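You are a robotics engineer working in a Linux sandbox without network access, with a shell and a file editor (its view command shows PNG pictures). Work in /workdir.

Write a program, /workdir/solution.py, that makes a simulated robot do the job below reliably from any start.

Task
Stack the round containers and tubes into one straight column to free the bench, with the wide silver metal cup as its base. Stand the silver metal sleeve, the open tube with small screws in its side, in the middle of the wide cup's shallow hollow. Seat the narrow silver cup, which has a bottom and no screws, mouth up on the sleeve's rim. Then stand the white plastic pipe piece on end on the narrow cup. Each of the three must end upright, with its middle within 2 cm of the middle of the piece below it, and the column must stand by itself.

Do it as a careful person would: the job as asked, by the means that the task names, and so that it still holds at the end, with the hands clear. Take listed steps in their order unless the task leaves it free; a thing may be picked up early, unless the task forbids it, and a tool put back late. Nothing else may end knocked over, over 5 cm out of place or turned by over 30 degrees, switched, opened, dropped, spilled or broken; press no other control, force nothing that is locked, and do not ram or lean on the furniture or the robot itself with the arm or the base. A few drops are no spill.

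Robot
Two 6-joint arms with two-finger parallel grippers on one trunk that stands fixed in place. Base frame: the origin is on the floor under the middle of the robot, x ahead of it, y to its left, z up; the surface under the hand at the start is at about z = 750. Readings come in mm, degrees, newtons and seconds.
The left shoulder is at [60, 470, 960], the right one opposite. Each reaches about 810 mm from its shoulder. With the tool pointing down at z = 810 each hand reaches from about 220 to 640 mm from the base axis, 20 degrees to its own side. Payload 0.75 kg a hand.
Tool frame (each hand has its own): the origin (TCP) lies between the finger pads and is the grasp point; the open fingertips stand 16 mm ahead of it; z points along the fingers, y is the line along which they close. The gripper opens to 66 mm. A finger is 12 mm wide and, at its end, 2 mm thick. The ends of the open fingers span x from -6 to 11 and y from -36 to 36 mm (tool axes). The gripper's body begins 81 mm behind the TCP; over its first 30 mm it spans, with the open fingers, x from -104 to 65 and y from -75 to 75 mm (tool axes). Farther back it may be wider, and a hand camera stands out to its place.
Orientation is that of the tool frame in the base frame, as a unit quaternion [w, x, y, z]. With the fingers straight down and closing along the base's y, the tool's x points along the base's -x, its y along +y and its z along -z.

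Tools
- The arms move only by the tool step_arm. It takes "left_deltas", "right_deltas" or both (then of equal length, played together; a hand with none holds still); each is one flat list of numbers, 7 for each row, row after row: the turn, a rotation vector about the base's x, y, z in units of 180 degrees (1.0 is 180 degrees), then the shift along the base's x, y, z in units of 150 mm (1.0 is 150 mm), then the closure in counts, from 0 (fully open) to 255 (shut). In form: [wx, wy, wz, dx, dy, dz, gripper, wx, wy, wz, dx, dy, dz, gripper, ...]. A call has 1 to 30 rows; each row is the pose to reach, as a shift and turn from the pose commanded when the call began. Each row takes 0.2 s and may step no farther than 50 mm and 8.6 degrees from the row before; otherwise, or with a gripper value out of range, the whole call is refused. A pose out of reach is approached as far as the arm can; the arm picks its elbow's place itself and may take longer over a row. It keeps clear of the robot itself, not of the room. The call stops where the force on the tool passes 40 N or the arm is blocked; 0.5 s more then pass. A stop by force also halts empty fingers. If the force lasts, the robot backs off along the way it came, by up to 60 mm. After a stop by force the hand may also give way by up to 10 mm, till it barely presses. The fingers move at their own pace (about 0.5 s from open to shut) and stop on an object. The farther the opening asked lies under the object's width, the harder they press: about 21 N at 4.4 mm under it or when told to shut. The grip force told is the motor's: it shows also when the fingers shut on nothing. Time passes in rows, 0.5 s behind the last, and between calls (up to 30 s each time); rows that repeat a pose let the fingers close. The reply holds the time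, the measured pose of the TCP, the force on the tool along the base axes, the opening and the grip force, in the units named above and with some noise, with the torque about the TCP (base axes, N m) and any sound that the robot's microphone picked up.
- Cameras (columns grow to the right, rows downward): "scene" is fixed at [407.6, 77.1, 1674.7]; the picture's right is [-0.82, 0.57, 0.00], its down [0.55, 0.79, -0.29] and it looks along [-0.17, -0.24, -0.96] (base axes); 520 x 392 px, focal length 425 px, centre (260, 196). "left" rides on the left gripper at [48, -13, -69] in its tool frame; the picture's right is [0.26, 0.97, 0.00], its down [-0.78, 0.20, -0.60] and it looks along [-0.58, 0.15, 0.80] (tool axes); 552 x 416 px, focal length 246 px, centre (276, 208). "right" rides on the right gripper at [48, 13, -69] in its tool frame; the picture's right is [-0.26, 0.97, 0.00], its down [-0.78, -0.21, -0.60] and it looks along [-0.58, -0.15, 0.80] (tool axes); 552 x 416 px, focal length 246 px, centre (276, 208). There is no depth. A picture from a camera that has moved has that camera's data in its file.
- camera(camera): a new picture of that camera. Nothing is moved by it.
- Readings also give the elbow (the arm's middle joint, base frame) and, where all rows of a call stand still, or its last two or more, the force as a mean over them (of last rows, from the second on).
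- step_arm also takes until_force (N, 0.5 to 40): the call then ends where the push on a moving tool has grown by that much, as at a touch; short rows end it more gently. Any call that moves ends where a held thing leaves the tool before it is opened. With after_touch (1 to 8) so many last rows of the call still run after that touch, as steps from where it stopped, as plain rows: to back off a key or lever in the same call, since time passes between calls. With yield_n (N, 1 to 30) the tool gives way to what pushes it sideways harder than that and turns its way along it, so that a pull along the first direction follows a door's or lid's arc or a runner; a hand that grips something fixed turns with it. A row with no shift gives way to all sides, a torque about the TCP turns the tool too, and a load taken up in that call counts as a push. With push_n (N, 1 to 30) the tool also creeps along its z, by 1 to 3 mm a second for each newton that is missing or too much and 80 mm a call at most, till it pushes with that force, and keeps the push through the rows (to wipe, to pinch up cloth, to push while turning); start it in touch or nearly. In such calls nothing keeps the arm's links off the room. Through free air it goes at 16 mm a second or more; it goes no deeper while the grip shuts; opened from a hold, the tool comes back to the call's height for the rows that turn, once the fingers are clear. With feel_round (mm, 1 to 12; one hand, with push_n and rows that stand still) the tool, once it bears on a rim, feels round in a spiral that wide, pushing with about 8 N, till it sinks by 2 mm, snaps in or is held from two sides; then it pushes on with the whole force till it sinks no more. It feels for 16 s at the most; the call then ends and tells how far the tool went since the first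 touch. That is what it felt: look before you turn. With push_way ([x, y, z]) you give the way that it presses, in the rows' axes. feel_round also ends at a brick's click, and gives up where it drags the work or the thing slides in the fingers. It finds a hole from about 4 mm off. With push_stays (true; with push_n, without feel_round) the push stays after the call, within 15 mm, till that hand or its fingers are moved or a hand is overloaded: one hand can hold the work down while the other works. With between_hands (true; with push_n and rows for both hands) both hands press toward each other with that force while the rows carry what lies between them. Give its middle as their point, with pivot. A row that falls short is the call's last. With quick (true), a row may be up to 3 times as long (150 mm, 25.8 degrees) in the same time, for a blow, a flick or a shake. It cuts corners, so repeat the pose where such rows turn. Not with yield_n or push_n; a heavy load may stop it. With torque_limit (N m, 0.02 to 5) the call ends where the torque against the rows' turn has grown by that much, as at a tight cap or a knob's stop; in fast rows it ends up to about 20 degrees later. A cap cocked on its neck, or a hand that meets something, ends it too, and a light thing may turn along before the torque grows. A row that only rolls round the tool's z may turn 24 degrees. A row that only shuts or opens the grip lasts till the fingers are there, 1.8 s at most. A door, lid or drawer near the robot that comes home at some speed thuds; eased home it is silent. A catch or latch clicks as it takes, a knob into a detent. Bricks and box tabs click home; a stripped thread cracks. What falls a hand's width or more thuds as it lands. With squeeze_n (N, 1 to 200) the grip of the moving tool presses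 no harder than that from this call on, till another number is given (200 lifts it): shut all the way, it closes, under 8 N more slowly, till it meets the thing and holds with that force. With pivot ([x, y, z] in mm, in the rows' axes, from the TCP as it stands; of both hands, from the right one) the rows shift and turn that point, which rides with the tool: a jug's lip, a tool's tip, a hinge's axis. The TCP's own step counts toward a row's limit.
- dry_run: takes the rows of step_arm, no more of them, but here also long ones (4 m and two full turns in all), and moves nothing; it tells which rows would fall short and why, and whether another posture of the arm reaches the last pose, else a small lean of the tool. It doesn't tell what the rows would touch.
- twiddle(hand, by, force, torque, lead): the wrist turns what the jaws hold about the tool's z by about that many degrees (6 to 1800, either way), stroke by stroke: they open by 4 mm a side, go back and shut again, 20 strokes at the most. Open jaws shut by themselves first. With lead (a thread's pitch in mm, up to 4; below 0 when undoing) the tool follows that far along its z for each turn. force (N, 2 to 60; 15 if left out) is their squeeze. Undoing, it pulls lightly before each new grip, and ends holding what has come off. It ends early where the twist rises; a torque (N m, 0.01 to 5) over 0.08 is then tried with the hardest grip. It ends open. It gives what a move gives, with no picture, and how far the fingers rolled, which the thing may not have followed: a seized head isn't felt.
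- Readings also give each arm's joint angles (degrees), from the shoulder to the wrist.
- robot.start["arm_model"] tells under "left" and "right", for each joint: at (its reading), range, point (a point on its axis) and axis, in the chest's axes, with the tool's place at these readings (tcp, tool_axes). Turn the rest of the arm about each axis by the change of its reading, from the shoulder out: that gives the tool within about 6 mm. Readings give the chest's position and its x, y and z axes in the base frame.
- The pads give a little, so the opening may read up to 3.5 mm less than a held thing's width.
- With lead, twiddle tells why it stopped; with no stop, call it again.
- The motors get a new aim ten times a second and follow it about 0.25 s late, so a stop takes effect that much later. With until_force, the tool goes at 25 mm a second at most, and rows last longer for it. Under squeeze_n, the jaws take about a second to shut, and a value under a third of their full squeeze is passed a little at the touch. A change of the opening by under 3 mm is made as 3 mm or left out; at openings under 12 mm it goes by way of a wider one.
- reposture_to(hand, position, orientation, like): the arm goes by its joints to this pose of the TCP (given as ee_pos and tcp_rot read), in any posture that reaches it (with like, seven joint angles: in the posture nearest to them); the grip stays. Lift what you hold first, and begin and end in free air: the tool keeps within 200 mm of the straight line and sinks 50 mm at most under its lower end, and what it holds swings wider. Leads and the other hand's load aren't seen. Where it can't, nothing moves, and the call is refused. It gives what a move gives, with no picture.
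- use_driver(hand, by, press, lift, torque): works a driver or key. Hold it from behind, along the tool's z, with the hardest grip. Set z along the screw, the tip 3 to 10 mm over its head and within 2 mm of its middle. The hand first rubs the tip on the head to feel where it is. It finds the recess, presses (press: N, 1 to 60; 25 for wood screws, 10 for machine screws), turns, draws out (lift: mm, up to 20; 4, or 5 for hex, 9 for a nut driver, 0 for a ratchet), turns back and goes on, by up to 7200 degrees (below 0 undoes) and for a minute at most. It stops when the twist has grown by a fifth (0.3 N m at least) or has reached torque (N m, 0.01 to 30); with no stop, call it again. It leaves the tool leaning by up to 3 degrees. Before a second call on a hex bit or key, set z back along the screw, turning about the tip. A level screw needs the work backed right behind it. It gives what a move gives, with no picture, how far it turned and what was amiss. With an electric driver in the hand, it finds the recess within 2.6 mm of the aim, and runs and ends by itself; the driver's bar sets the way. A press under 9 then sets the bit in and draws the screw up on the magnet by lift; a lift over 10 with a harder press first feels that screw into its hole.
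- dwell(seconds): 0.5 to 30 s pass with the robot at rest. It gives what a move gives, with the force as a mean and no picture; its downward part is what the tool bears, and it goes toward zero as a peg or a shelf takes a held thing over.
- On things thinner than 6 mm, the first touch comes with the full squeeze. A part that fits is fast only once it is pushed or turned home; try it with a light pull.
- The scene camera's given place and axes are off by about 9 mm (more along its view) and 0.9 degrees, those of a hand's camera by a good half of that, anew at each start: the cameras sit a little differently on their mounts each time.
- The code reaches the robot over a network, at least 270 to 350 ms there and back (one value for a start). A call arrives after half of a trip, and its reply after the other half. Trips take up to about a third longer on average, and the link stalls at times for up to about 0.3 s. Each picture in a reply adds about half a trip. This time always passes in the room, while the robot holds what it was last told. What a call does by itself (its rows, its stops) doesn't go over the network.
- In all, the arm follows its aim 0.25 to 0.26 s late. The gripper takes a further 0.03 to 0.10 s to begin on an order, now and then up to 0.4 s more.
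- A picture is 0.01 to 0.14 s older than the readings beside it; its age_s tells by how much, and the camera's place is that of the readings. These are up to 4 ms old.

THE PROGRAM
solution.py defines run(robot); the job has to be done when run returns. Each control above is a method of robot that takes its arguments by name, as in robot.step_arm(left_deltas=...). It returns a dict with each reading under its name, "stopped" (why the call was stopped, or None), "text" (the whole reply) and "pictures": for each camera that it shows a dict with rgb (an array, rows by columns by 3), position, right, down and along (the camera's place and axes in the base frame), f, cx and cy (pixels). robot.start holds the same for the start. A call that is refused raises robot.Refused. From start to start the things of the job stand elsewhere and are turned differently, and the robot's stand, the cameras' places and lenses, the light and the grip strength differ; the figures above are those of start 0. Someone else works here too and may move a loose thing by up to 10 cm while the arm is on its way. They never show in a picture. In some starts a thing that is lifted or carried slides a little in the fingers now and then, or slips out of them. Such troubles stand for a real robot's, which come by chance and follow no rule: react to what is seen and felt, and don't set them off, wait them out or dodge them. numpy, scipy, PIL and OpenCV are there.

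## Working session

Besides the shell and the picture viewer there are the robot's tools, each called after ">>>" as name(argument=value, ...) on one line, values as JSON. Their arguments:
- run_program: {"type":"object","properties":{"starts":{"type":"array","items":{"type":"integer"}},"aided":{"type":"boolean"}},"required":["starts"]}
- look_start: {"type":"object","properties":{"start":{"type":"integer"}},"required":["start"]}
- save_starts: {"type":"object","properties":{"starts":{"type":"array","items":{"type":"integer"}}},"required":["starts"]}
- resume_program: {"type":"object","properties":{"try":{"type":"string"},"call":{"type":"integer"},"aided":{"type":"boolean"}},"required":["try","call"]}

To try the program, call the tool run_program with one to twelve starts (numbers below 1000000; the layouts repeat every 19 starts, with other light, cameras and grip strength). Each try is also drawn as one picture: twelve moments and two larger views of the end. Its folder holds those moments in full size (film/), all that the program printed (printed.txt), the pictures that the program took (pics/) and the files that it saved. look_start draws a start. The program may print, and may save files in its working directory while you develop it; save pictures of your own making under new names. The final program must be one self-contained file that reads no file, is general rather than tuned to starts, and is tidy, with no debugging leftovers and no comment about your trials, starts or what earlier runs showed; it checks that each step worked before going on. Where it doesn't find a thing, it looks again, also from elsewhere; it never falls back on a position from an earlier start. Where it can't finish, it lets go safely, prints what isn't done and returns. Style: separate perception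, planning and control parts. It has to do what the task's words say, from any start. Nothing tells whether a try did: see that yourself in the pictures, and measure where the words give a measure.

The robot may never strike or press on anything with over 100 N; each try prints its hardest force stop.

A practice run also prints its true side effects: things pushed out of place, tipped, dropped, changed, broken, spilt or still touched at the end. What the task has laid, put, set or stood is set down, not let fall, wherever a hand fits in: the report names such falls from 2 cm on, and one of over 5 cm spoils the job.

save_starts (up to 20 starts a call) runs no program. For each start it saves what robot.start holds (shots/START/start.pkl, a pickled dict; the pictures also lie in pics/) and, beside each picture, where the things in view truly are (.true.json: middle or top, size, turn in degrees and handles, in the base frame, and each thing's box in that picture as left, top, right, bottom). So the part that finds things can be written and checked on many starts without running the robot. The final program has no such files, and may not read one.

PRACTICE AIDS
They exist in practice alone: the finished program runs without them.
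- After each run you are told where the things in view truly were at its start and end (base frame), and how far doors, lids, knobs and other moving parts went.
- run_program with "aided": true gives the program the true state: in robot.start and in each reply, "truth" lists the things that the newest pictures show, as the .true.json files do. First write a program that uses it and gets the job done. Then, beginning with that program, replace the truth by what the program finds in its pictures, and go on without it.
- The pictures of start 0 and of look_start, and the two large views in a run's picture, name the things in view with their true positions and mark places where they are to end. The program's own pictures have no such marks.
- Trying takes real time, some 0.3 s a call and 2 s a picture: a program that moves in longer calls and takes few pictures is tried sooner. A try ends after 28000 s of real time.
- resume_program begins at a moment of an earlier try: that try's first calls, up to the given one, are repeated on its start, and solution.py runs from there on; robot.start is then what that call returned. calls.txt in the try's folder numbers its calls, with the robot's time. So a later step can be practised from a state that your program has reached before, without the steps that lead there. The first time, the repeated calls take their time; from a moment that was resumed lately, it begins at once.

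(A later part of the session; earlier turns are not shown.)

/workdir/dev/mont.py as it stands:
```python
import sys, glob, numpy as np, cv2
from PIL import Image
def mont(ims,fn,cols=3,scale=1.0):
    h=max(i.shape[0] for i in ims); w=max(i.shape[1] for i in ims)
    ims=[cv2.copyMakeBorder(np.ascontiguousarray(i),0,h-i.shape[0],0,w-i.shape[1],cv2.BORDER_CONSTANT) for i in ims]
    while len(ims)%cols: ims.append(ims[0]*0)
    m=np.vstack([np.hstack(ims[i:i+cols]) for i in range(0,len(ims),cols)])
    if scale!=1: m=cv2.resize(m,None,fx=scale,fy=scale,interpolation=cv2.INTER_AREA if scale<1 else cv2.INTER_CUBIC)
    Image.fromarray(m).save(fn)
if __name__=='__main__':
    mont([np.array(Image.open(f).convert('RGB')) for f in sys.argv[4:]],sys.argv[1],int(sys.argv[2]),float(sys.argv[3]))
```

>>> run_program(starts=[19,20,21,22,23,24,25,26,27,28,29,30], aided=true)

```text
start 19: the program ran to its end; ended at 239 s after 129 calls; force stops 0; side effects: none; picture: runs/027_start19/film.png
truly, at the start (base frame, mm): metal sleeve middle [354.0, -311.0, 781.0], turned -118.0 degrees; wide metal cup middle [314.0, -79.0, 783.0], turned -104.0 degrees; narrow metal cup middle [372.0, 149.0, 776.0], turned -161.0 degrees; pipe offcut middle [434.0, -2.0, 787.0], turned -21.0 degrees; front set screw middle [323.0, -294.0, 790.0], turned to 0.0 degrees (shut 0.0, open 360.0); trimmed brush middle [586.0, -184.0, 869.0], turned 21.0 degrees; rough brush middle [596.0, -369.0, 911.0], turned 60.0 degrees; trimmed brush middle [585.0, -185.0, 835.0], turned -16.0 degrees; rough brush middle [594.0, -370.0, 865.0], turned 10.0 degrees; trimmed brush middle [586.0, -187.0, 801.0], turned -53.0 degrees; rough brush middle [592.0, -371.0, 819.0], turned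 -40.0 degrees; trimmed brush middle [585.0, -188.0, 767.0], turned -90.0 degrees; small spanner middle [650.0, 268.0, 752.0], turned -89.0 degrees; rough brush middle [589.0, -372.0, 773.0], turned -90.0 degrees; foam box lid middle [764.0, 87.0, 851.0], turned -92.0 degrees; cardboard sheet middle [520.0, 423.0, 752.0], turned -90.0 degrees
truly, at the end (base frame, mm): metal sleeve middle [313.0, -77.0, 817.0], turned -65.0 degrees; wide metal cup middle [314.0, -79.0, 783.0], turned -104.0 degrees; narrow metal cup middle [314.0, -78.0, 874.0], turned 162.0 degrees; pipe offcut middle [314.0, -78.0, 891.0], turned -34.0 degrees; rough brush middle [596.0, -369.0, 911.0], turned 60.0 degrees; front set screw middle [281.0, -92.0, 826.0], turned to 0.0 degrees (shut 0.0, open 360.0); rough brush middle [594.0, -370.0, 865.0], turned 10.0 degrees; cardboard sheet middle [520.0, 423.0, 752.0], turned -90.0 degrees; rough brush middle [592.0, -371.0, 819.0], turned -40.0 degrees; rear set screw middle [345.0, -63.0, 826.0], turned to 0.0 degrees (shut 0.0, open 360.0); trimmed brush middle [586.0, -184.0, 869.0], turned 21.0 degrees
truly, parts that move: front set screw turns from 0 (shut) to 360 (open) degrees: 0 at the start, 0 to 0 on the way, 0 at the end; rear set screw turns from 0 (shut) to 360 (open) degrees: 0 at the start, 0 to 0 on the way, 0 at the end
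[9] TRUTH moved metal sleeve [354.0, -311.0, 781.0] [421.0, -305.0, 781.0] tilt 0
[10] TRUTH moved metal sleeve [421.0, -305.0, 781.0] [434.0, -303.0, 781.0] tilt 0
Looking again: the sleeve is not where it was.
The sleeve stands 2 mm from the middle of the wide cup.
The narrow cup stands 1 mm from the middle of the sleeve.
The pipe piece stands 0 mm from the middle of the narrow cup.
calls 129 clock 239.0 cpu 28

start 20: the program ran to its end; ended at 229 s after 124 calls; force stops 0; side effects: none; picture: runs/027_start20/film.png
truly, at the start (base frame, mm): metal sleeve middle [392.0, -281.0, 781.0], turned -166.0 degrees; wide metal cup middle [401.0, -62.0, 783.0], turned 145.0 degrees; narrow metal cup middle [464.0, 145.0, 776.0], turned -173.0 degrees; pipe offcut middle [329.0, 115.0, 787.0], turned 43.0 degrees; front set screw middle [383.0, -247.0, 790.0], turned to 0.0 degrees (shut 0.0, open 360.0); trimmed brush middle [586.0, -134.0, 869.0], turned 21.0 degrees; rough brush middle [596.0, -319.0, 911.0], turned 60.0 degrees; trimmed brush middle [585.0, -135.0, 835.0], turned -16.0 degrees; rough brush middle [594.0, -320.0, 865.0], turned 10.0 degrees; trimmed brush middle [586.0, -137.0, 801.0], turned -53.0 degrees; rough brush middle [592.0, -321.0, 819.0], turned -40.0 degrees; trimmed brush middle [585.0, -138.0, 767.0], turned -90.0 degrees; rough brush middle [589.0, -322.0, 773.0], turned -90.0 degrees; packing strip middle [699.0, -71.0, 758.0], turned -90.0 degrees
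truly, at the end (base frame, mm): metal sleeve middle [402.0, -62.0, 817.0], turned 165.0 degrees; wide metal cup middle [401.0, -62.0, 783.0], turned 145.0 degrees; narrow metal cup middle [401.0, -62.0, 874.0], turned -161.0 degrees; pipe offcut middle [401.0, -62.0, 891.0], turned -2.0 degrees; rough brush middle [596.0, -319.0, 911.0], turned 60.0 degrees; rough brush middle [594.0, -320.0, 865.0], turned 10.0 degrees; rear set screw middle [393.0, -97.0, 826.0], turned to 0.0 degrees (shut 0.0, open 360.0); cardboard sheet middle [520.0, 473.0, 752.0], turned -90.0 degrees; rough brush middle [592.0, -321.0, 819.0], turned -40.0 degrees; rough brush middle [589.0, -322.0, 773.0], turned -90.0 degrees; fibre wad middle [543.0, -563.0, 754.0]
truly, parts that move: front set screw turns from 0 (shut) to 360 (open) degrees: 0 at the start, 0 to 0 on the way, 0 at the end; rear set screw turns from 0 (shut) to 360 (open) degrees: 0 at the start, 0 to 0 on the way, 0 at the end; clamp screw turns from 0 (shut) to 180 (open) degrees: 180 at the start, 180 to 180 on the way, 180 at the end
[116] TRUTH moved narrow metal cup [397.0, -63.0, 874.0] [401.0, -62.0, 874.0] tilt 0
The sleeve stands 1 mm from the middle of the wide cup.
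The narrow cup stands 2 mm from the middle of the sleeve.
The pipe piece stands 1 mm from the middle of the narrow cup.
calls 124 clock 229.1 cpu 26

start 21: the program ran to its end; ended at 204 s after 111 calls; force stops 0; side effects: none; picture: runs/027_start21/film.png
truly, at the start (base frame, mm): metal sleeve middle [331.0, -159.0, 781.0], turned -176.0 degrees; wide metal cup middle [471.0, 69.0, 783.0], turned 176.0 degrees; narrow metal cup middle [414.0, 185.0, 776.0], turned -89.0 degrees; pipe offcut middle [321.0, 46.0, 787.0], turned 24.0 degrees; front set screw middle [328.0, -124.0, 790.0], turned to 0.0 degrees (shut 0.0, open 360.0); trimmed brush middle [586.0, -134.0, 869.0], turned 21.0 degrees; trimmed brush middle [585.0, -135.0, 835.0], turned -16.0 degrees; trimmed brush middle [586.0, -137.0, 801.0], turned -53.0 degrees; trimmed brush middle [585.0, -138.0, 767.0], turned -90.0 degrees; rough brush middle [596.0, -319.0, 911.0], turned 60.0 degrees; rough brush middle [594.0, -320.0, 865.0], turned 10.0 degrees; rough brush middle [592.0, -321.0, 819.0], turned -40.0 degrees; rough brush middle [589.0, -322.0, 773.0], turned -90.0 degrees; packing strip middle [699.0, -71.0, 758.0], turned -90.0 degrees
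truly, at the end (base frame, mm): metal sleeve middle [476.0, 66.0, 817.0], turned 168.0 degrees; wide metal cup middle [471.0, 69.0, 783.0], turned 176.0 degrees; narrow metal cup middle [477.0, 67.0, 874.0], turned -104.0 degrees; pipe offcut middle [477.0, 66.0, 891.0], turned 17.0 degrees; rough brush middle [596.0, -319.0, 911.0], turned 60.0 degrees; cardboard sheet middle [520.0, 473.0, 752.0], turned -90.0 degrees; rough brush middle [594.0, -320.0, 865.0], turned 10.0 degrees; rough brush middle [592.0, -321.0, 819.0], turned -40.0 degrees; front set screw middle [483.0, 101.0, 826.0], turned to 0.0 degrees (shut 0.0, open 360.0)
truly, parts that move: front set screw turns from 0 (shut) to 360 (open) degrees: 0 at the start, 0 to 0 on the way, 0 at the end; rear set screw turns from 0 (shut) to 360 (open) degrees: 0 at the start, 0 to 0 on the way, 0 at the end; clamp screw turns from 0 (shut) to 180 (open) degrees: 180 at the start, 180 to 180 on the way, 180 at the end
The sleeve stands 5 mm from the middle of the wide cup.
The narrow cup stands 2 mm from the middle of the sleeve.
The pipe piece stands 1 mm from the middle of the narrow cup.
calls 111 clock 204.2 cpu 26

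start 22: the program ran to its end; ended at 213 s after 108 calls; force stops 0; side effects: none; picture: runs/027_start22/film.png
truly, at the start (base frame, mm): metal sleeve middle [306.0, -192.0, 781.0], turned 38.0 degrees; wide metal cup middle [422.0, -20.0, 783.0], turned -119.0 degrees; narrow metal cup middle [394.0, 213.0, 776.0], turned 177.0 degrees; pipe offcut middle [385.0, 116.0, 787.0], turned -57.0 degrees; rear set screw middle [284.0, -164.0, 790.0], turned to 0.0 degrees (shut 0.0, open 360.0); trimmed brush middle [586.0, -134.0, 869.0], turned 21.0 degrees; trimmed brush middle [585.0, -135.0, 835.0], turned -16.0 degrees; small spanner middle [650.0, 318.0, 752.0], turned -89.0 degrees; trimmed brush middle [586.0, -137.0, 801.0], turned -53.0 degrees; rough brush middle [596.0, -319.0, 911.0], turned 60.0 degrees; cardboard sheet middle [520.0, 473.0, 752.0], turned -90.0 degrees; trimmed brush middle [585.0, -138.0, 767.0], turned -90.0 degrees; rough brush middle [594.0, -320.0, 865.0], turned 10.0 degrees; foam box lid middle [764.0, 137.0, 851.0], turned -92.0 degrees
truly, at the end (base frame, mm): metal sleeve middle [424.0, -20.0, 817.0], turned 0.0 degrees; wide metal cup middle [422.0, -20.0, 783.0], turned -119.0 degrees; narrow metal cup middle [424.0, -20.0, 874.0], turned -160.0 degrees; pipe offcut middle [423.0, -21.0, 891.0], turned -84.0 degrees; rough brush middle [596.0, -319.0, 911.0], turned 60.0 degrees; rough brush middle [594.0, -320.0, 865.0], turned 10.0 degrees; cardboard sheet middle [520.0, 473.0, 752.0], turned -90.0 degrees; rough brush middle [592.0, -321.0, 819.0], turned -40.0 degrees; rough brush middle [589.0, -322.0, 773.0], turned -90.0 degrees
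truly, parts that move: rear set screw turns from 0 (shut) to 360 (open) degrees: 0 at the start, 0 to 0 on the way, 0 at the end; front set screw turns from 0 (shut) to 360 (open) degrees: 0 at the start, 0 to 0 on the way, 0 at the end; clamp screw turns from 0 (shut) to 180 (open) degrees: 180 at the start, 180 to 180 on the way, 180 at the end
The sleeve stands 2 mm from the middle of the wide cup.
The narrow cup stands 1 mm from the middle of the sleeve.
The pipe piece stands 1 mm from the middle of the narrow cup.
calls 108 clock 213.1 cpu 25

start 23: the program ran to its end; ended at 286 s after 156 calls; force stops 0; side effects: none; picture: runs/027_start23/film.png
truly, at the start (base frame, mm): metal sleeve middle [360.0, -265.0, 781.0], turned 113.0 degrees; wide metal cup middle [289.0, -33.0, 783.0], turned -48.0 degrees; narrow metal cup middle [375.0, 169.0, 776.0], turned -85.0 degrees; pipe offcut middle [413.0, 46.0, 787.0], turned -136.0 degrees; trimmed brush middle [586.0, -134.0, 869.0], turned 21.0 degrees; rough brush middle [596.0, -319.0, 911.0], turned 60.0 degrees; trimmed brush middle [585.0, -135.0, 835.0], turned -16.0 degrees; rough brush middle [594.0, -320.0, 865.0], turned 10.0 degrees; trimmed brush middle [586.0, -137.0, 801.0], turned -53.0 degrees; rough brush middle [592.0, -321.0, 819.0], turned -40.0 degrees; trimmed brush middle [585.0, -138.0, 767.0], turned -90.0 degrees; rough brush middle [589.0, -322.0, 773.0], turned -90.0 degrees
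truly, at the end (base frame, mm): metal sleeve middle [289.0, -30.0, 817.0], turned 130.0 degrees; wide metal cup middle [289.0, -33.0, 783.0], turned -48.0 degrees; narrow metal cup middle [289.0, -30.0, 874.0], turned -144.0 degrees; pipe offcut middle [289.0, -31.0, 891.0], turned -156.0 degrees; rough brush middle [596.0, -319.0, 911.0], turned 60.0 degrees; rough brush middle [594.0, -320.0, 865.0], turned 10.0 degrees; rear set screw middle [262.0, -53.0, 826.0], turned to 0.0 degrees (shut 0.0, open 360.0); rough brush middle [592.0, -321.0, 819.0], turned -40.0 degrees
truly, parts that move: front set screw turns from 0 (shut) to 360 (open) degrees: 0 at the start, 0 to 0 on the way, 0 at the end; rear set screw turns from 0 (shut) to 360 (open) degrees: 0 at the start, 0 to 0 on the way, 0 at the end
Looking again: the left arm was stopped (stopped in row 12 (left hand): the held thing left the tool; the commanded pose is now th
[74] TRUTH moved narrow metal cup [313.0, 51.0, 776.0] [319.0, 116.0, 776.0] tilt 0
Looking again: the narrow cup is not where it was.
[148] TRUTH moved narrow metal cup [286.0, -28.0, 874.0] [290.0, -30.0, 874.0] tilt 0
The sleeve stands 3 mm from the middle of the wide cup.
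The narrow cup stands 1 mm from the middle of the sleeve.
The pipe piece stands 1 mm from the middle of the narrow cup.
calls 156 clock 285.3 cpu 34

start 24: the program ran to its end; ended at 220 s after 113 calls; force stops 0; side effects: none; picture: runs/027_start24/film.png
truly, at the start (base frame, mm): metal sleeve middle [425.0, -223.0, 781.0], turned -88.0 degrees; wide metal cup middle [327.0, -122.0, 783.0], turned -85.0 degrees; narrow metal cup middle [432.0, 34.0, 776.0], turned -87.0 degrees; pipe offcut middle [447.0, -56.0, 787.0], turned 56.0 degrees; front set screw middle [390.0, -224.0, 790.0], turned to 0.0 degrees (shut 0.0, open 360.0); trimmed brush middle [586.0, -234.0, 869.0], turned 21.0 degrees; rough brush middle [596.0, -419.0, 911.0], turned 60.0 degrees; trimmed brush middle [585.0, -235.0, 835.0], turned -16.0 degrees; rough brush middle [594.0, -420.0, 865.0], turned 10.0 degrees; trimmed brush middle [586.0, -237.0, 801.0], turned -53.0 degrees; rough brush middle [592.0, -421.0, 819.0], turned -40.0 degrees; trimmed brush middle [585.0, -238.0, 767.0], turned -90.0 degrees; rough brush middle [589.0, -422.0, 773.0], turned -90.0 degrees; small spanner middle [649.0, 218.0, 752.0], turned -89.0 degrees; cardboard sheet middle [520.0, 373.0, 752.0], turned -90.0 degrees; foam box lid middle [764.0, 37.0, 851.0], turned -92.0 degrees
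truly, at the end (base frame, mm): metal sleeve middle [328.0, -123.0, 817.0], turned -60.0 degrees; wide metal cup middle [327.0, -122.0, 783.0], turned -85.0 degrees; narrow metal cup middle [331.0, -125.0, 874.0], turned -121.0 degrees; pipe offcut middle [331.0, -125.0, 891.0], turned 64.0 degrees; front set screw middle [297.0, -140.0, 826.0], turned to 0.0 degrees (shut 0.0, open 360.0); rough brush middle [596.0, -419.0, 911.0], turned 60.0 degrees; rear set screw middle [358.0, -105.0, 826.0], turned to 0.0 degrees (shut 0.0, open 360.0); rough brush middle [594.0, -420.0, 865.0], turned 10.0 degrees; cardboard sheet middle [520.0, 373.0, 752.0], turned -90.0 degrees; rough brush middle [592.0, -421.0, 819.0], turned -40.0 degrees; trimmed brush middle [586.0, -234.0, 869.0], turned 21.0 degrees; trimmed brush middle [585.0, -235.0, 835.0], turned -16.0 degrees
truly, parts that move: front set screw turns from 0 (shut) to 360 (open) degrees: 0 at the start, 0 to 0 on the way, 0 at the end; rear set screw turns from 0 (shut) to 360 (open) degrees: 0 at the start, 0 to 0 on the way, 0 at the end
The sleeve stands 1 mm from the middle of the wide cup.
The narrow cup stands 4 mm from the middle of the sleeve.
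The pipe piece stands 1 mm from the middle of the narrow cup.
calls 113 clock 219.6 cpu 26

start 25: the program ran to its end; ended at 248 s after 119 calls; force stops 0; side effects: none; picture: runs/027_start25/film.png
truly, at the start (base frame, mm): metal sleeve middle [449.0, -161.0, 781.0], turned 140.0 degrees; wide metal cup middle [480.0, -50.0, 783.0], turned -90.0 degrees; narrow metal cup middle [484.0, 66.0, 776.0], turned 109.0 degrees; pipe offcut middle [396.0, 78.0, 787.0], turned -30.0 degrees; rear set screw middle [426.0, -188.0, 790.0], turned to 0.0 degrees (shut 0.0, open 360.0); trimmed brush middle [636.0, -184.0, 869.0], turned 21.0 degrees; trimmed brush middle [635.0, -185.0, 835.0], turned -16.0 degrees; rough brush middle [646.0, -369.0, 911.0], turned 60.0 degrees; trimmed brush middle [636.0, -187.0, 801.0], turned -53.0 degrees; rough brush middle [644.0, -370.0, 865.0], turned 10.0 degrees; trimmed brush middle [635.0, -188.0, 767.0], turned -90.0 degrees; rough brush middle [642.0, -371.0, 819.0], turned -40.0 degrees; rough brush middle [639.0, -372.0, 773.0], turned -90.0 degrees
truly, at the end (base frame, mm): metal sleeve middle [480.0, -50.0, 817.0], turned 157.0 degrees; wide metal cup middle [480.0, -50.0, 783.0], turned -90.0 degrees; narrow metal cup middle [481.0, -52.0, 874.0], turned 161.0 degrees; pipe offcut middle [481.0, -52.0, 891.0], turned -63.0 degrees; rough brush middle [646.0, -369.0, 911.0], turned 60.0 degrees; rough brush middle [644.0, -370.0, 865.0], turned 10.0 degrees
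truly, parts that move: rear set screw turns from 0 (shut) to 360 (open) degrees: 0 at the start, 0 to 0 on the way, 0 at the end; front set screw turns from 0 (shut) to 360 (open) degrees: 0 at the start, 0 to 0 on the way, 0 at the end; clamp screw turns from 0 (shut) to 180 (open) degrees: 180 at the start, 180 to 180 on the way, 180 at the end
Looking again: the narrow cup is not where it was.
[111] TRUTH moved narrow metal cup [478.0, -54.0, 874.0] [482.0, -51.0, 874.0] tilt 0
The sleeve stands 0 mm from the middle of the wide cup.
The narrow cup stands 3 mm from the middle of the sleeve.
The pipe piece stands 1 mm from the middle of the narrow cup.
calls 119 clock 248.1 cpu 28

start 26: the program ran to its end; ended at 211 s after 110 calls; force stops 0; side effects: none; picture: runs/027_start26/film.png
truly, at the start (base frame, mm): metal sleeve middle [369.0, -231.0, 781.0], turned 166.0 degrees; wide metal cup middle [336.0, -51.0, 783.0], turned 100.0 degrees; narrow metal cup middle [437.0, 130.0, 776.0], turned 22.0 degrees; pipe offcut middle [311.0, 160.0, 787.0], turned -27.0 degrees; front set screw middle [377.0, -197.0, 790.0], turned to 0.0 degrees (shut 0.0, open 360.0); trimmed brush middle [586.0, -134.0, 869.0], turned 21.0 degrees; trimmed brush middle [585.0, -135.0, 835.0], turned -16.0 degrees; rough brush middle [596.0, -319.0, 911.0], turned 60.0 degrees; trimmed brush middle [586.0, -137.0, 801.0], turned -53.0 degrees; rough brush middle [594.0, -320.0, 865.0], turned 10.0 degrees; trimmed brush middle [585.0, -138.0, 767.0], turned -90.0 degrees; rough brush middle [592.0, -321.0, 819.0], turned -40.0 degrees; rough brush middle [589.0, -322.0, 773.0], turned -90.0 degrees; clamp screw middle [722.0, -287.0, 1052.0], turned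 to 180.0 degrees (shut 0.0, open 180.0); small spanner middle [650.0, 318.0, 752.0], turned -89.0 degrees
truly, at the end (base frame, mm): metal sleeve middle [339.0, -52.0, 817.0], turned -175.0 degrees; wide metal cup middle [336.0, -51.0, 783.0], turned 100.0 degrees; narrow metal cup middle [338.0, -52.0, 874.0], turned 24.0 degrees; pipe offcut middle [338.0, -53.0, 891.0], turned -87.0 degrees; rough brush middle [596.0, -319.0, 911.0], turned 60.0 degrees; rough brush middle [594.0, -320.0, 865.0], turned 10.0 degrees; cardboard sheet middle [520.0, 473.0, 752.0], turned -90.0 degrees; rough brush middle [592.0, -321.0, 819.0], turned -40.0 degrees
truly, parts that move: front set screw turns from 0 (shut) to 360 (open) degrees: 0 at the start, 0 to 0 on the way, 0 at the end; clamp screw turns from 0 (shut) to 180 (open) degrees: 180 at the start, 180 to 180 on the way, 180 at the end; rear set screw turns from 0 (shut) to 360 (open) degrees: 0 at the start, 0 to 0 on the way, 0 at the end
The sleeve stands 3 mm from the middle of the wide cup.
The narrow cup stands 0 mm from the middle of the sleeve.
The pipe piece stands 1 mm from the middle of the narrow cup.
calls 110 clock 210.6 cpu 23

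start 27: the program ran to its end; ended at 227 s after 123 calls; force stops 0; side effects: none; picture: runs/027_start27/film.png
truly, at the start (base frame, mm): metal sleeve middle [381.0, -64.0, 781.0], turned -132.0 degrees; wide metal cup middle [249.0, -40.0, 783.0], turned -129.0 degrees; narrow metal cup middle [399.0, 146.0, 776.0], turned 24.0 degrees; pipe offcut middle [413.0, 46.0, 787.0], turned 44.0 degrees; front set screw middle [355.0, -40.0, 790.0], turned to 0.0 degrees (shut 0.0, open 360.0); trimmed brush middle [536.0, -134.0, 869.0], turned 21.0 degrees; trimmed brush middle [535.0, -135.0, 835.0], turned -16.0 degrees; trimmed brush middle [536.0, -137.0, 801.0], turned -53.0 degrees; rough brush middle [546.0, -319.0, 911.0], turned 60.0 degrees; trimmed brush middle [535.0, -138.0, 767.0], turned -90.0 degrees; rough brush middle [544.0, -320.0, 865.0], turned 10.0 degrees; rough brush middle [542.0, -321.0, 819.0], turned -40.0 degrees; rough brush middle [539.0, -322.0, 773.0], turned -90.0 degrees; packing strip middle [649.0, -71.0, 758.0], turned -90.0 degrees; small spanner middle [599.0, 318.0, 752.0], turned -89.0 degrees; cardboard sheet middle [470.0, 473.0, 752.0], turned -90.0 degrees
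truly, at the end (base frame, mm): metal sleeve middle [249.0, -40.0, 817.0], turned -72.0 degrees; wide metal cup middle [249.0, -40.0, 783.0], turned -129.0 degrees; narrow metal cup middle [248.0, -39.0, 874.0], turned -6.0 degrees; pipe offcut middle [248.0, -39.0, 891.0], turned 24.0 degrees; rough brush middle [546.0, -319.0, 911.0], turned 60.0 degrees; rough brush middle [544.0, -320.0, 865.0], turned 10.0 degrees; cardboard sheet middle [470.0, 473.0, 752.0], turned -90.0 degrees; rough brush middle [542.0, -321.0, 819.0], turned -40.0 degrees; rough brush middle [539.0, -322.0, 773.0], turned -90.0 degrees; front set screw middle [215.0, -51.0, 826.0], turned to 0.0 degrees (shut 0.0, open 360.0); fibre wad middle [493.0, -563.0, 754.0]; clamp screw middle [672.0, -287.0, 1052.0], turned to 180.0 degrees (shut 0.0, open 180.0); trimmed brush middle [536.0, -134.0, 869.0], turned 21.0 degrees; fibre wad middle [531.0, -522.0, 755.0]; fibre wad middle [483.0, -612.0, 754.0]
truly, parts that move: front set screw turns from 0 (shut) to 360 (open) degrees: 0 at the start, 0 to 0 on the way, 0 at the end; rear set screw turns from 0 (shut) to 360 (open) degrees: 0 at the start, 0 to 0 on the way, 0 at the end; clamp screw turns from 0 (shut) to 180 (open) degrees: 180 at the start, 180 to 180 on the way, 180 at the end
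[113] TRUTH moved narrow metal cup [248.0, -38.0, 874.0] [246.0, -34.0, 874.0] tilt 0
The sleeve stands 1 mm from the middle of the wide cup.
The narrow cup stands 1 mm from the middle of the sleeve.
The pipe piece stands 1 mm from the middle of the narrow cup.
calls 123 clock 227.1 cpu 22

start 28: the program ran to its end; ended at 1423 s after 489 calls; force stops 0; side effects: none; picture: runs/027_start28/film.png
truly, at the start (base frame, mm): metal sleeve middle [431.0, -188.0, 781.0], turned 18.0 degrees; wide metal cup middle [497.0, -16.0, 783.0], turned 76.0 degrees; narrow metal cup middle [334.0, 160.0, 776.0], turned -108.0 degrees; pipe offcut middle [393.0, -48.0, 787.0], turned -2.0 degrees; trimmed brush middle [636.0, -184.0, 869.0], turned 21.0 degrees; trimmed brush middle [635.0, -185.0, 835.0], turned -16.0 degrees; trimmed brush middle [636.0, -187.0, 801.0], turned -53.0 degrees; rough brush middle [646.0, -369.0, 911.0], turned 60.0 degrees; trimmed brush middle [635.0, -188.0, 767.0], turned -90.0 degrees; rough brush middle [644.0, -370.0, 865.0], turned 10.0 degrees; rough brush middle [642.0, -371.0, 819.0], turned -40.0 degrees
truly, at the end (base frame, mm): metal sleeve middle [497.0, -18.0, 817.0], turned -23.0 degrees; wide metal cup middle [497.0, -16.0, 783.0], turned 76.0 degrees; narrow metal cup middle [499.0, -21.0, 874.0], turned -135.0 degrees; pipe offcut middle [500.0, -21.0, 891.0], turned 2.0 degrees; rough brush middle [646.0, -369.0, 911.0], turned 60.0 degrees; rough brush middle [644.0, -370.0, 865.0], turned 10.0 degrees; cardboard sheet middle [570.0, 423.0, 752.0], turned -90.0 degrees
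truly, parts that move: rear set screw turns from 0 (shut) to 360 (open) degrees: 0 at the start, 0 to 0 on the way, 0 at the end; front set screw turns from 0 (shut) to 360 (open) degrees: 0 at the start, 0 to 0 on the way, 0 at the end; clamp screw turns from 0 (shut) to 180 (open) degrees: 180 at the start, 180 to 180 on the way, 180 at the end
Looking again: no steady way to take the narrow cup was found.
Looking again: no steady way to take the narrow cup was found.
Looking again: the narrow cup is not where it was.
Looking again: no steady way to take the narrow cup was found.
Looking again: the narrow cup is not where it was.
Looking again: the narrow cup is not where it was.
Looking again: no steady way to take the narrow cup was found.
Looking again: no steady way to take the narrow cup was found.
Looking again: no steady way to take the narrow cup was found.
Looking again: no steady way to take the narrow cup was found.
Looking again: no steady way to take the narrow cup was found.
Looking again: the narrow cup is not where it was.
Looking again: the narrow cup is not where it was.
Looking again: the narrow cup is not where it was.
[479] TRUTH moved narrow metal cup [497.0, -21.0, 874.0] [493.0, -23.0, 874.0] tilt 0
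The sleeve stands 1 mm from the middle of the wide cup.
The narrow cup stands 3 mm from the middle of the sleeve.
The pipe piece stands 2 mm from the middle of the narrow cup.
calls 489 clock 1422.6 cpu 205

start 29: the program ran to its end; ended at 268 s after 135 calls; force stops 0; side effects: none; picture: runs/027_start29/film.png
truly, at the start (base frame, mm): metal sleeve middle [347.0, -286.0, 781.0], turned 118.0 degrees; wide metal cup middle [454.0, 35.0, 783.0], turned 165.0 degrees; narrow metal cup middle [300.0, 138.0, 776.0], turned 82.0 degrees; pipe offcut middle [341.0, -39.0, 787.0], turned -70.0 degrees; front set screw middle [378.0, -269.0, 790.0], turned to 0.0 degrees (shut 0.0, open 360.0); rear set screw middle [316.0, -303.0, 790.0], turned to 0.0 degrees (shut 0.0, open 360.0); trimmed brush middle [586.0, -184.0, 869.0], turned 21.0 degrees; trimmed brush middle [585.0, -185.0, 835.0], turned -16.0 degrees; rough brush middle [596.0, -369.0, 911.0], turned 60.0 degrees; trimmed brush middle [586.0, -187.0, 801.0], turned -53.0 degrees; rough brush middle [594.0, -370.0, 865.0], turned 10.0 degrees; trimmed brush middle [585.0, -188.0, 767.0], turned -90.0 degrees; rough brush middle [592.0, -371.0, 819.0], turned -40.0 degrees; rough brush middle [589.0, -372.0, 773.0], turned -90.0 degrees; clamp screw middle [722.0, -337.0, 1052.0], turned to 180.0 degrees (shut 0.0, open 180.0); packing strip middle [699.0, -121.0, 758.0], turned -90.0 degrees
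truly, at the end (base frame, mm): metal sleeve middle [451.0, 36.0, 817.0], turned 161.0 degrees; wide metal cup middle [454.0, 35.0, 783.0], turned 165.0 degrees; narrow metal cup middle [450.0, 37.0, 874.0], turned 50.0 degrees; pipe offcut middle [450.0, 36.0, 891.0], turned -70.0 degrees; rough brush middle [596.0, -369.0, 911.0], turned 60.0 degrees; rough brush middle [594.0, -370.0, 865.0], turned 10.0 degrees; cardboard sheet middle [520.0, 423.0, 752.0], turned -90.0 degrees; rough brush middle [592.0, -371.0, 819.0], turned -40.0 degrees; trimmed brush middle [586.0, -184.0, 869.0], turned 21.0 degrees; rough brush middle [589.0, -372.0, 773.0], turned -90.0 degrees
truly, parts that move: front set screw turns from 0 (shut) to 360 (open) degrees: 0 at the start, 0 to 0 on the way, 0 at the end; rear set screw turns from 0 (shut) to 360 (open) degrees: 0 at the start, 0 to 0 on the way, 0 at the end; clamp screw turns from 0 (shut) to 180 (open) degrees: 180 at the start, 180 to 180 on the way, 180 at the end
[9] TRUTH moved metal sleeve [347.0, -286.0, 781.0] [363.0, -201.0, 781.0] tilt 0
Looking again: the sleeve is not where it was.
The sleeve stands 3 mm from the middle of the wide cup.
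The narrow cup stands 3 mm from the middle of the sleeve.
The pipe piece stands 1 mm from the middle of the narrow cup.
calls 135 clock 267.3 cpu 35

start 30: the program ran to its end; ended at 205 s after 117 calls; force stops 0; side effects: none; picture: runs/027_start30/film.png
truly, at the start (base frame, mm): metal sleeve middle [482.0, -231.0, 781.0], turned -79.0 degrees; wide metal cup middle [490.0, -73.0, 783.0], turned -1.0 degrees; narrow metal cup middle [408.0, 69.0, 776.0], turned 38.0 degrees; pipe offcut middle [372.0, -114.0, 787.0], turned 63.0 degrees; trimmed brush middle [636.0, -234.0, 869.0], turned 21.0 degrees; rough brush middle [646.0, -419.0, 911.0], turned 60.0 degrees; trimmed brush middle [635.0, -235.0, 835.0], turned -16.0 degrees; rough brush middle [644.0, -420.0, 865.0], turned 10.0 degrees; trimmed brush middle [636.0, -237.0, 801.0], turned -53.0 degrees; rough brush middle [642.0, -421.0, 819.0], turned -40.0 degrees; trimmed brush middle [635.0, -238.0, 767.0], turned -90.0 degrees; rough brush middle [639.0, -422.0, 773.0], turned -90.0 degrees; cardboard sheet middle [570.0, 373.0, 752.0], turned -90.0 degrees
truly, at the end (base frame, mm): metal sleeve middle [491.0, -72.0, 817.0], turned -56.0 degrees; wide metal cup middle [490.0, -73.0, 783.0], turned -1.0 degrees; narrow metal cup middle [492.0, -70.0, 874.0], turned 12.0 degrees; pipe offcut middle [492.0, -69.0, 891.0], turned 77.0 degrees; rough brush middle [646.0, -419.0, 911.0], turned 60.0 degrees; rough brush middle [644.0, -420.0, 865.0], turned 10.0 degrees; cardboard sheet middle [570.0, 373.0, 752.0], turned -90.0 degrees
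truly, parts that move: rear set screw turns from 0 (shut) to 360 (open) degrees: 0 at the start, 0 to 0 on the way, 0 at the end; front set screw turns from 0 (shut) to 360 (open) degrees: 0 at the start, 0 to 0 on the way, 0 at the end; clamp screw turns from 0 (shut) to 180 (open) degrees: 180 at the start, 180 to 180 on the way, 180 at the end
The sleeve stands 1 mm from the middle of the wide cup.
The narrow cup stands 1 mm from the middle of the sleeve.
The pipe piece stands 2 mm from the middle of the narrow cup.
calls 117 clock 204.8 cpu 24
```

```bash
cd /workdir; grep -n "Looking" runs/027_start28/log.txt | head -3; n=$(grep -n "Looking" runs/027_start28/log.txt | head -1 | cut -d: -f1); sed -n "$((n-60)),${n}p" runs/027_start28/log.txt | grep -v "settle" | cut -c1-200
```

```text
109:Looking again: no steady way to take the narrow cup was found.
146:Looking again: no steady way to take the narrow cup was found.
176:Looking again: the narrow cup is not where it was.
   [31] fit sleeve d=88 slack 1.5 top [492.76 -22.84 884.68] shift [ 0.06  0.04 -0.02] axis [ 0.15 -0.1  57.3 ] m0.97 b0.72 seen0.88
   [31] fit sleeve d=88 slack 1.5 top [492.76 -22.84 884.68] shift [ 0.06  0.04 -0.02] axis [ 0.15 -0.1  57.3 ] m0.97 b0.72 seen0.88
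   [31] fit sleeve d=88 slack 1.5 top [492.83 -22.76 884.64] shift [-1.27 -0.89  0.76] axis [ 0.19 -0.02 57.3 ] m0.94 b0.71 seen0.89
   [31] fit sleeve d=88 slack 1.5 top [492.54 -22.98 884.86] shift [ 1.24  0.91 -0.65] axis [-0.03 -0.21 57.3 ] m0.94 b0.72 seen0.88
   [31] fit sleeve d=84 slack 1.5 top [489.29 -25.6  886.79] shift [-1.21 -1.14  1.23] axis [-2.85 -2.7  57.16] m0.54 b0.44 seen0.81
   [31] fit wide cup d=129 slack 4.0 top [493.71 -21.63 816.22] shift [-0.    0.07  1.61] axis [ 0.45  0.17 57.29] m0.87 b0.74 seen0.49
      absorb wide cup True [-0.    0.07  1.61] [-0.17  0.45] chi2 1.9 -> [493.85 -21.6  814.31]
   [39] fit sleeve d=88 slack 1.5 top [493.37 -22.83 846.83] shift [-0.17 -0.02  0.21] axis [ 0.21  0.61 57.29] m0.95 b0.55 seen0.88
   [39] fit sleeve d=88 slack 1.5 top [493.37 -22.83 846.83] shift [-0.17 -0.02  0.21] axis [ 0.21  0.61 57.29] m0.95 b0.55 seen0.88
   [39] fit sleeve d=88 slack 1.5 top [493.41 -22.82 846.74] shift [-0.93 -0.58  0.19] axis [ 0.46  0.66 57.29] m0.98 b0.51 seen0.88
   [39] fit sleeve d=87 slack 1.5 top [492.62 -23.68 846.64] shift [ 0.48  0.14 -0.77] axis [-1.5  -1.27 57.26] m0.68 b0.53 seen0.85
   [39] fit sleeve d=89 slack 1.5 top [493.97 -22.52 845.94] shift [-0.56 -0.41  0.21] axis [ 1.67  1.35 57.26] m0.82 b0.33 seen0.89
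   lower [-0.71 -1.89  0.52] [0.21 0.61] [4.4 4.  6.6]
   [43] fit sleeve d=162 slack 16.8 top [493.43 -24.43 846.1 ] shift [ 0.29 -0.93 -0.21] axis [ 1.    0.39 57.29] m0.98 b0.84 seen1.00
      absorb sleeve True [ 0.29 -0.93 -0.21] [-0.4  1. ] chi2 3.0 -> [493.34 -23.47 846.31]
   [46] fit sleeve d=226 slack 54.9 top [493.06 -13.01 844.27] shift [-0.28 10.46 -2.04] axis [ 2.6  -0.02 57.24] m0.99 b0.85 seen1.00
      absorb sleeve True [-0.   10.64 -2.17] [0.09 2.6 ] chi2 2.2 -> [493.84 -23.8  846.38]
   [48] identify narrow cup d=257 [326.67 157.12 794.34] [ 0.02 -0.02  1.  ] m0.98 b0.66 seen1.00 ('off', array([-7.76, -2.43, -7.65]))
   [48] identify pipe piece d=366 [375.46 -53.34 814.26] [ 0.03 -0.02  1.  ] m0.80 b0.55 seen1.00 ('off', array([-18.49,  -4.69, -10.22]))
      absorb narrow cup True [ 6.14 -3.29 -6.13] [1.02 0.96] chi2 2.5 -> [330.31 154.53 800.29]
      absorb pipe piece True [-5.5  -1.8   0.18] [0.19 0.52] chi2 1.8 -> [388.08 -52.05 823.47]
right 40.0 76.5965403531226 False 7.6177851992561525 None 6.126502921847187
   [51] fit sleeve d=222 slack 4.0 top [493.22 -22.82 847.6 ] shift [ 0.5  -0.38  1.13] axis [ 0.51  0.23 57.29] m0.98 b0.92 seen1.00
      absorb sleeve True [ 0.5  -0.38  1.13] [-0.24  0.51] chi2 1.2 -> [492.9  -22.29 846.49]
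   [53] identify narrow cup d=242 [329.91 154.74 801.35] [ 0.   -0.01  1.  ] m0.99 b0.72 seen1.00 ('off', array([-4.09, -5.11, -0.65]))
      absorb narrow cup True [-1.33 -2.35  0.86] [0.33 0.01] chi2 2.1 -> [331.44 155.97 800.49]
left 35.0 -9.138997029010833 False 5.160374125142752 None 7.831952079623728
   [56] identify narrow cup d=246 [332.25 155.86 800.21] [ 0. -0.  1.] m0.97 b0.65 seen1.00 ('off', array([-1.77, -4.09, -1.79]))
   [56] identify pipe piece d=362 [391.58 -54.81 821.86] [ 0.03 -0.02  1.  ] m0.81 b0.52 seen1.00 ('off', array([-2.44, -6.1 , -2.62]))
      absorb narrow cup True [ 0.81 -0.11 -0.28] [0.12 0.05] chi2 0.5 -> [331.61 156.06 800.42]
      absorb pipe piece True [ 2.27 -2.18 -1.68] [1.09 1.53] chi2 7.5 -> [389.16 -52.63 823.46]
right 40.0 76.55221990132821 False 7.534821305112688 None 7.831952079623728
   [59] identify narrow cup d=243 [330.74 155.33 801.43] [-0. -0.  1.] m0.99 b0.74 seen1.00 ('off', array([-3.24, -4.57, -0.57]))
      absorb narrow cup True [-0.73 -1.12  0.98] [ 0.21 -0.05] chi2 1.2 -> [331.54 156.08 800.46]
left 35.0 -9.119182064626576 False 5.169153073258783 None 7.831952079623728
   [62] identify narrow cup d=246 [332.24 156.16 800.11] [-0.   -0.01  1.  ] m0.97 b0.67 seen1.00 ('off', array([-1.67, -3.68, -1.89]))
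   [62] identify pipe piece d=361 [391.43 -54.25 822.61] [ 0.02 -0.02  1.  ] m0.93 b0.63 seen1.00 ('off', array([-2.36, -5.63, -1.88]))
      absorb narrow cup True [ 0.7   0.09 -0.35] [ 0.35 -0.19] chi2 0.9 -> [331.58 156.12 800.41]
      absorb pipe piece True [ 1.87 -1.4  -0.79] [0.93 1.24] chi2 5.6 -> [389.53 -52.92 823.41]
right 40.0 76.55764735109291 False 7.524313891899089 None 7.831952079623728
   [65] identify narrow cup d=246 [330.84 155.21 801.25] [-0. -0.  1.] m0.99 b0.73 seen1.00 ('off', array([-3.11, -4.7 , -0.75]))
      absorb narrow cup True [-0.54 -1.2   0.83] [ 0.18 -0.1 ] chi2 1.0 -> [331.46 156.16 800.41]
left 35.0 -9.12041669485955 False 5.17514167958544 None 7.831952079623728
   [68] identify narrow cup d=247 [331.58 156.11 799.51] [-0.  0.  1.] m0.97 b0.71 seen1.00 ('off', array([-2.36, -3.96, -2.49]))
   [68] identify pipe piece d=360 [389.74 -53.74 822.18] [ 0.02 -0.02  1.  ] m0.89 b0.64 seen1.00 ('off', array([-4.07, -5.02, -2.3 ]))
      absorb narrow cup True [ 0.12 -0.04 -0.9 ] [-0.15 -0.14] chi2 2.2 -> [331.51 156.14 800.36]
      absorb pipe piece True [ 0.08 -0.7  -1.07] [1.13 1.25] chi2 7.6 -> [389.77 -53.14 823.37]
right 40.0 76.54617162901076 False 7.506535853482337 None 7.831952079623728
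   [71] identify narrow cup d=242 [331.41 155.3  800.87] [ 0. -0.  1.] m0.99 b0.72 seen1.00 ('off', array([-2.6 , -4.59, -1.13]))
      absorb narrow cup True [-0.05 -0.97  0.5 ] [0.24 0.02] chi2 1.0 -> [331.52 156.11 800.37]
left 35.0 -9.11817089893126 False 5.185502567924603 None 7.831952079623728
Looking again: no steady way to take the narrow cup was found.
```

```bash
cd /workdir; cat dev/lib.py dev/ov.py dev/t_clut.py; python dev/ov.py 027_start28 48 53 56 59
```

```text
import glob
for _f in sorted(glob.glob('/workdir/src/*.py')): exec(compile(open(_f).read(),_f,'exec'))
import pickle, json, sys
sys.path.insert(0,'/workdir/dev')
from mont import mont
np.set_printoptions(suppress=True,precision=2,linewidth=200)
TN={'metal sleeve':SLEEVE,'wide metal cup':WIDE_CUP,'narrow metal cup':NARROW_CUP,'pipe offcut':PIPE}
def campose(p): return Pose(orthonormal([p['right'],p['down'],p['along']]),np.array(p['position'],float))
def toolpose(d,h):
    q=d[h+'_tcp_rot']; return Pose(Rotation.from_quat([*q[1:],q[0]]).as_matrix(),np.array(d[h+'_ee_pos'],float))
def draw(pic,pieces,scale=2,im=None):
    if im is None:
        im=np.clip(255*(pic.rgb/np.percentile(pic.rgb,98))**.8,0,255).astype(np.uint8); im[pic.blocked>0,2]=120
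        im=cv2.resize(im,None,fx=scale,fy=scale,interpolation=cv2.INTER_CUBIC)
    for p in pieces:
        P,_,pl=visible_edges(pic,p,[o for o in pieces if o is not p and o.shape is not p.shape])
        for u,k in zip(pic.project(P),pl):
            u=np.round((u+.5)*scale-.5).astype(int); im[u[1]:u[1]+1+(scale>2),u[0]:u[0]+1+(scale>2)]=(255,0,0) if k=='mouth' else (0,255,0)
    return im
from PIL import Image
import os
BY={s.name:s for s in COLUMN}
def views(d):
    V=pickle.load(open(d+'/views.pkl','rb')); F=[f for f in sorted(glob.glob(d+'/pics/*.png')) if 'scene' not in f and not os.path.basename(f).startswith('000_')]
    assert len(F)==len(V),(d,len(F),len(V))
    for v,f in zip(V,F): v['file']=f
    return {v['n']:v for v in V}
def pic(v):
    j=json.load(open(v['file'][:-3]+'json')); j['rgb']=np.array(Image.open(v['file']).convert('RGB'))
    p=Picture(j,Pose(*v['pose'])); p.block_fingers(Pose(*v['tool']),v['width']); return p
def known(v): return [Piece(BY[n],t,a) for n,t,a in v['known']]
def held(v): return v['held'] and Piece(BY[v['held'][0]],*v['held'][1:])
import sys
from PIL import Image
ims=[Image.open(f'/workdir/runs/{sys.argv[1]}/ov_{int(n):03d}.jpg') for n in sys.argv[2:]]
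W,H=ims[0].size; c=min(len(ims),2 if len(ims)<=4 else 3); m=Image.new('RGB',(c*W,-(-len(ims)//c)*H))
for i,im in enumerate(ims): m.paste(im,(i%c*W,i//c*H))
m.save('/workdir/dev/m.png')
exec(open('/workdir/dev/lib.py').read())
import re
ims=[]
for a in sys.argv[1:]:
    d,upto=a.split(':'); d='/workdir/runs/'+d; V=views(d); log=open(d+'/log.txt').read()
    ns=[n for n in sorted({int(x) for x in re.findall(r'\[(\d+)\] (?:identify|find_fallen)',log)}&set(V)) if n<=int(upto)]
    C=Clutter(); T={}
    for n in ns:
        C.add(clutter_evidence(pic(V[n]),V[n]['bench']))
        for t in V[n]['truth']:
            if 'brush' in t['name'] or t['name'] in TN: T[t['name'],round(t['centre'][2]/15)*('brush' in t['name'])]=t
    im=np.dstack([np.where(C.room<0,255,np.where(C.votes>0,140,0)),np.where(C.votes<0,90,0),np.where(C.room<0,0,60)]).astype(np.uint8)
    im=cv2.resize(im,None,fx=4,fy=4,interpolation=cv2.INTER_NEAREST)
    for t in T.values():
        c=((np.array(t['centre'][:2])-GRID_CORNER)/GRID_CELL+.5)*4; cv2.circle(im,(int(c[1]),int(c[0])),int(t['size'][0]/4),(255,255,255) if 'brush' in t['name'] else (255,255,0),1)
    cv2.putText(im,a+' %d'%len(ns),(4,14),0,.5,(255,255,0)); ims.append(im)
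    print([ (t['size']) for t in T.values() if 'brush' in t['name']][:8:3])
mont(ims,'/workdir/dev/m.png',3)
```

View /workdir/dev/m.png

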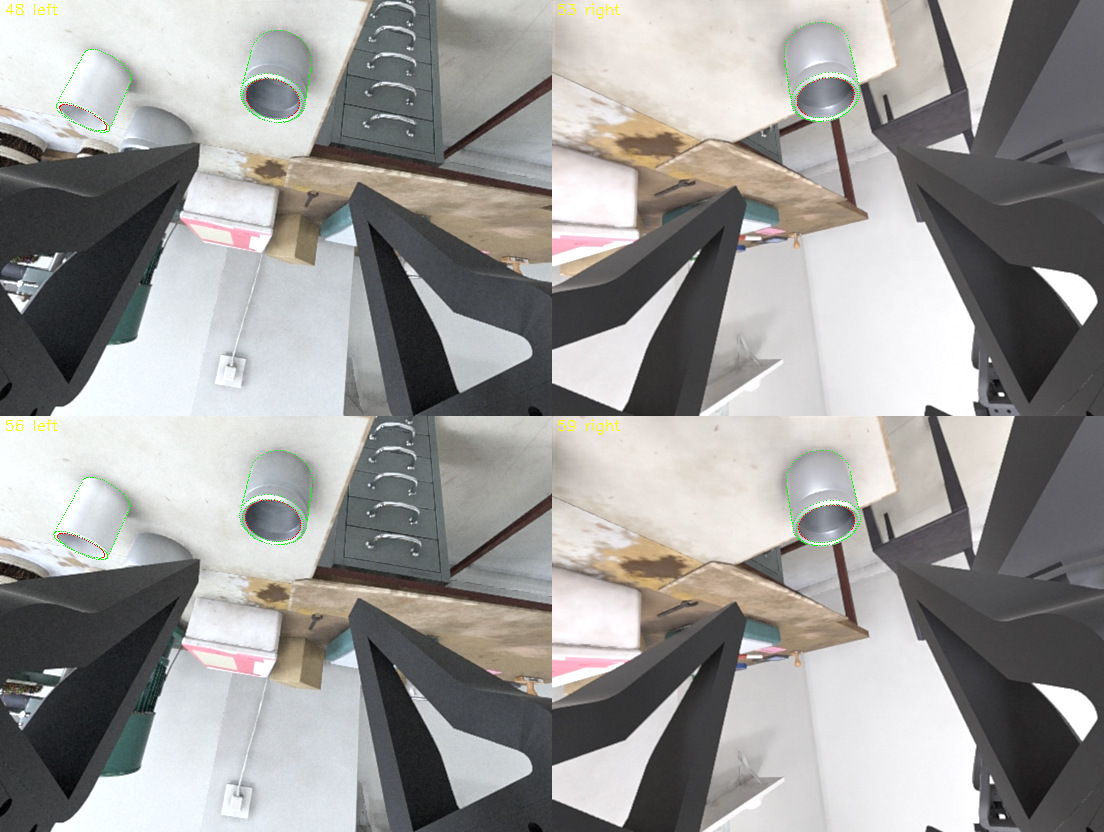

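```bash
cd /workdir; export OMP_NUM_THREADS=1; python dev/t_clut.py 027_start28:48 027_start28:53 027_start28:56 027_start28:59 027_start25:200 027_start27:200 027_start30:200 027_start21:200 027_start19:200 >/dev/null && echo ok
```

```text
ok
```

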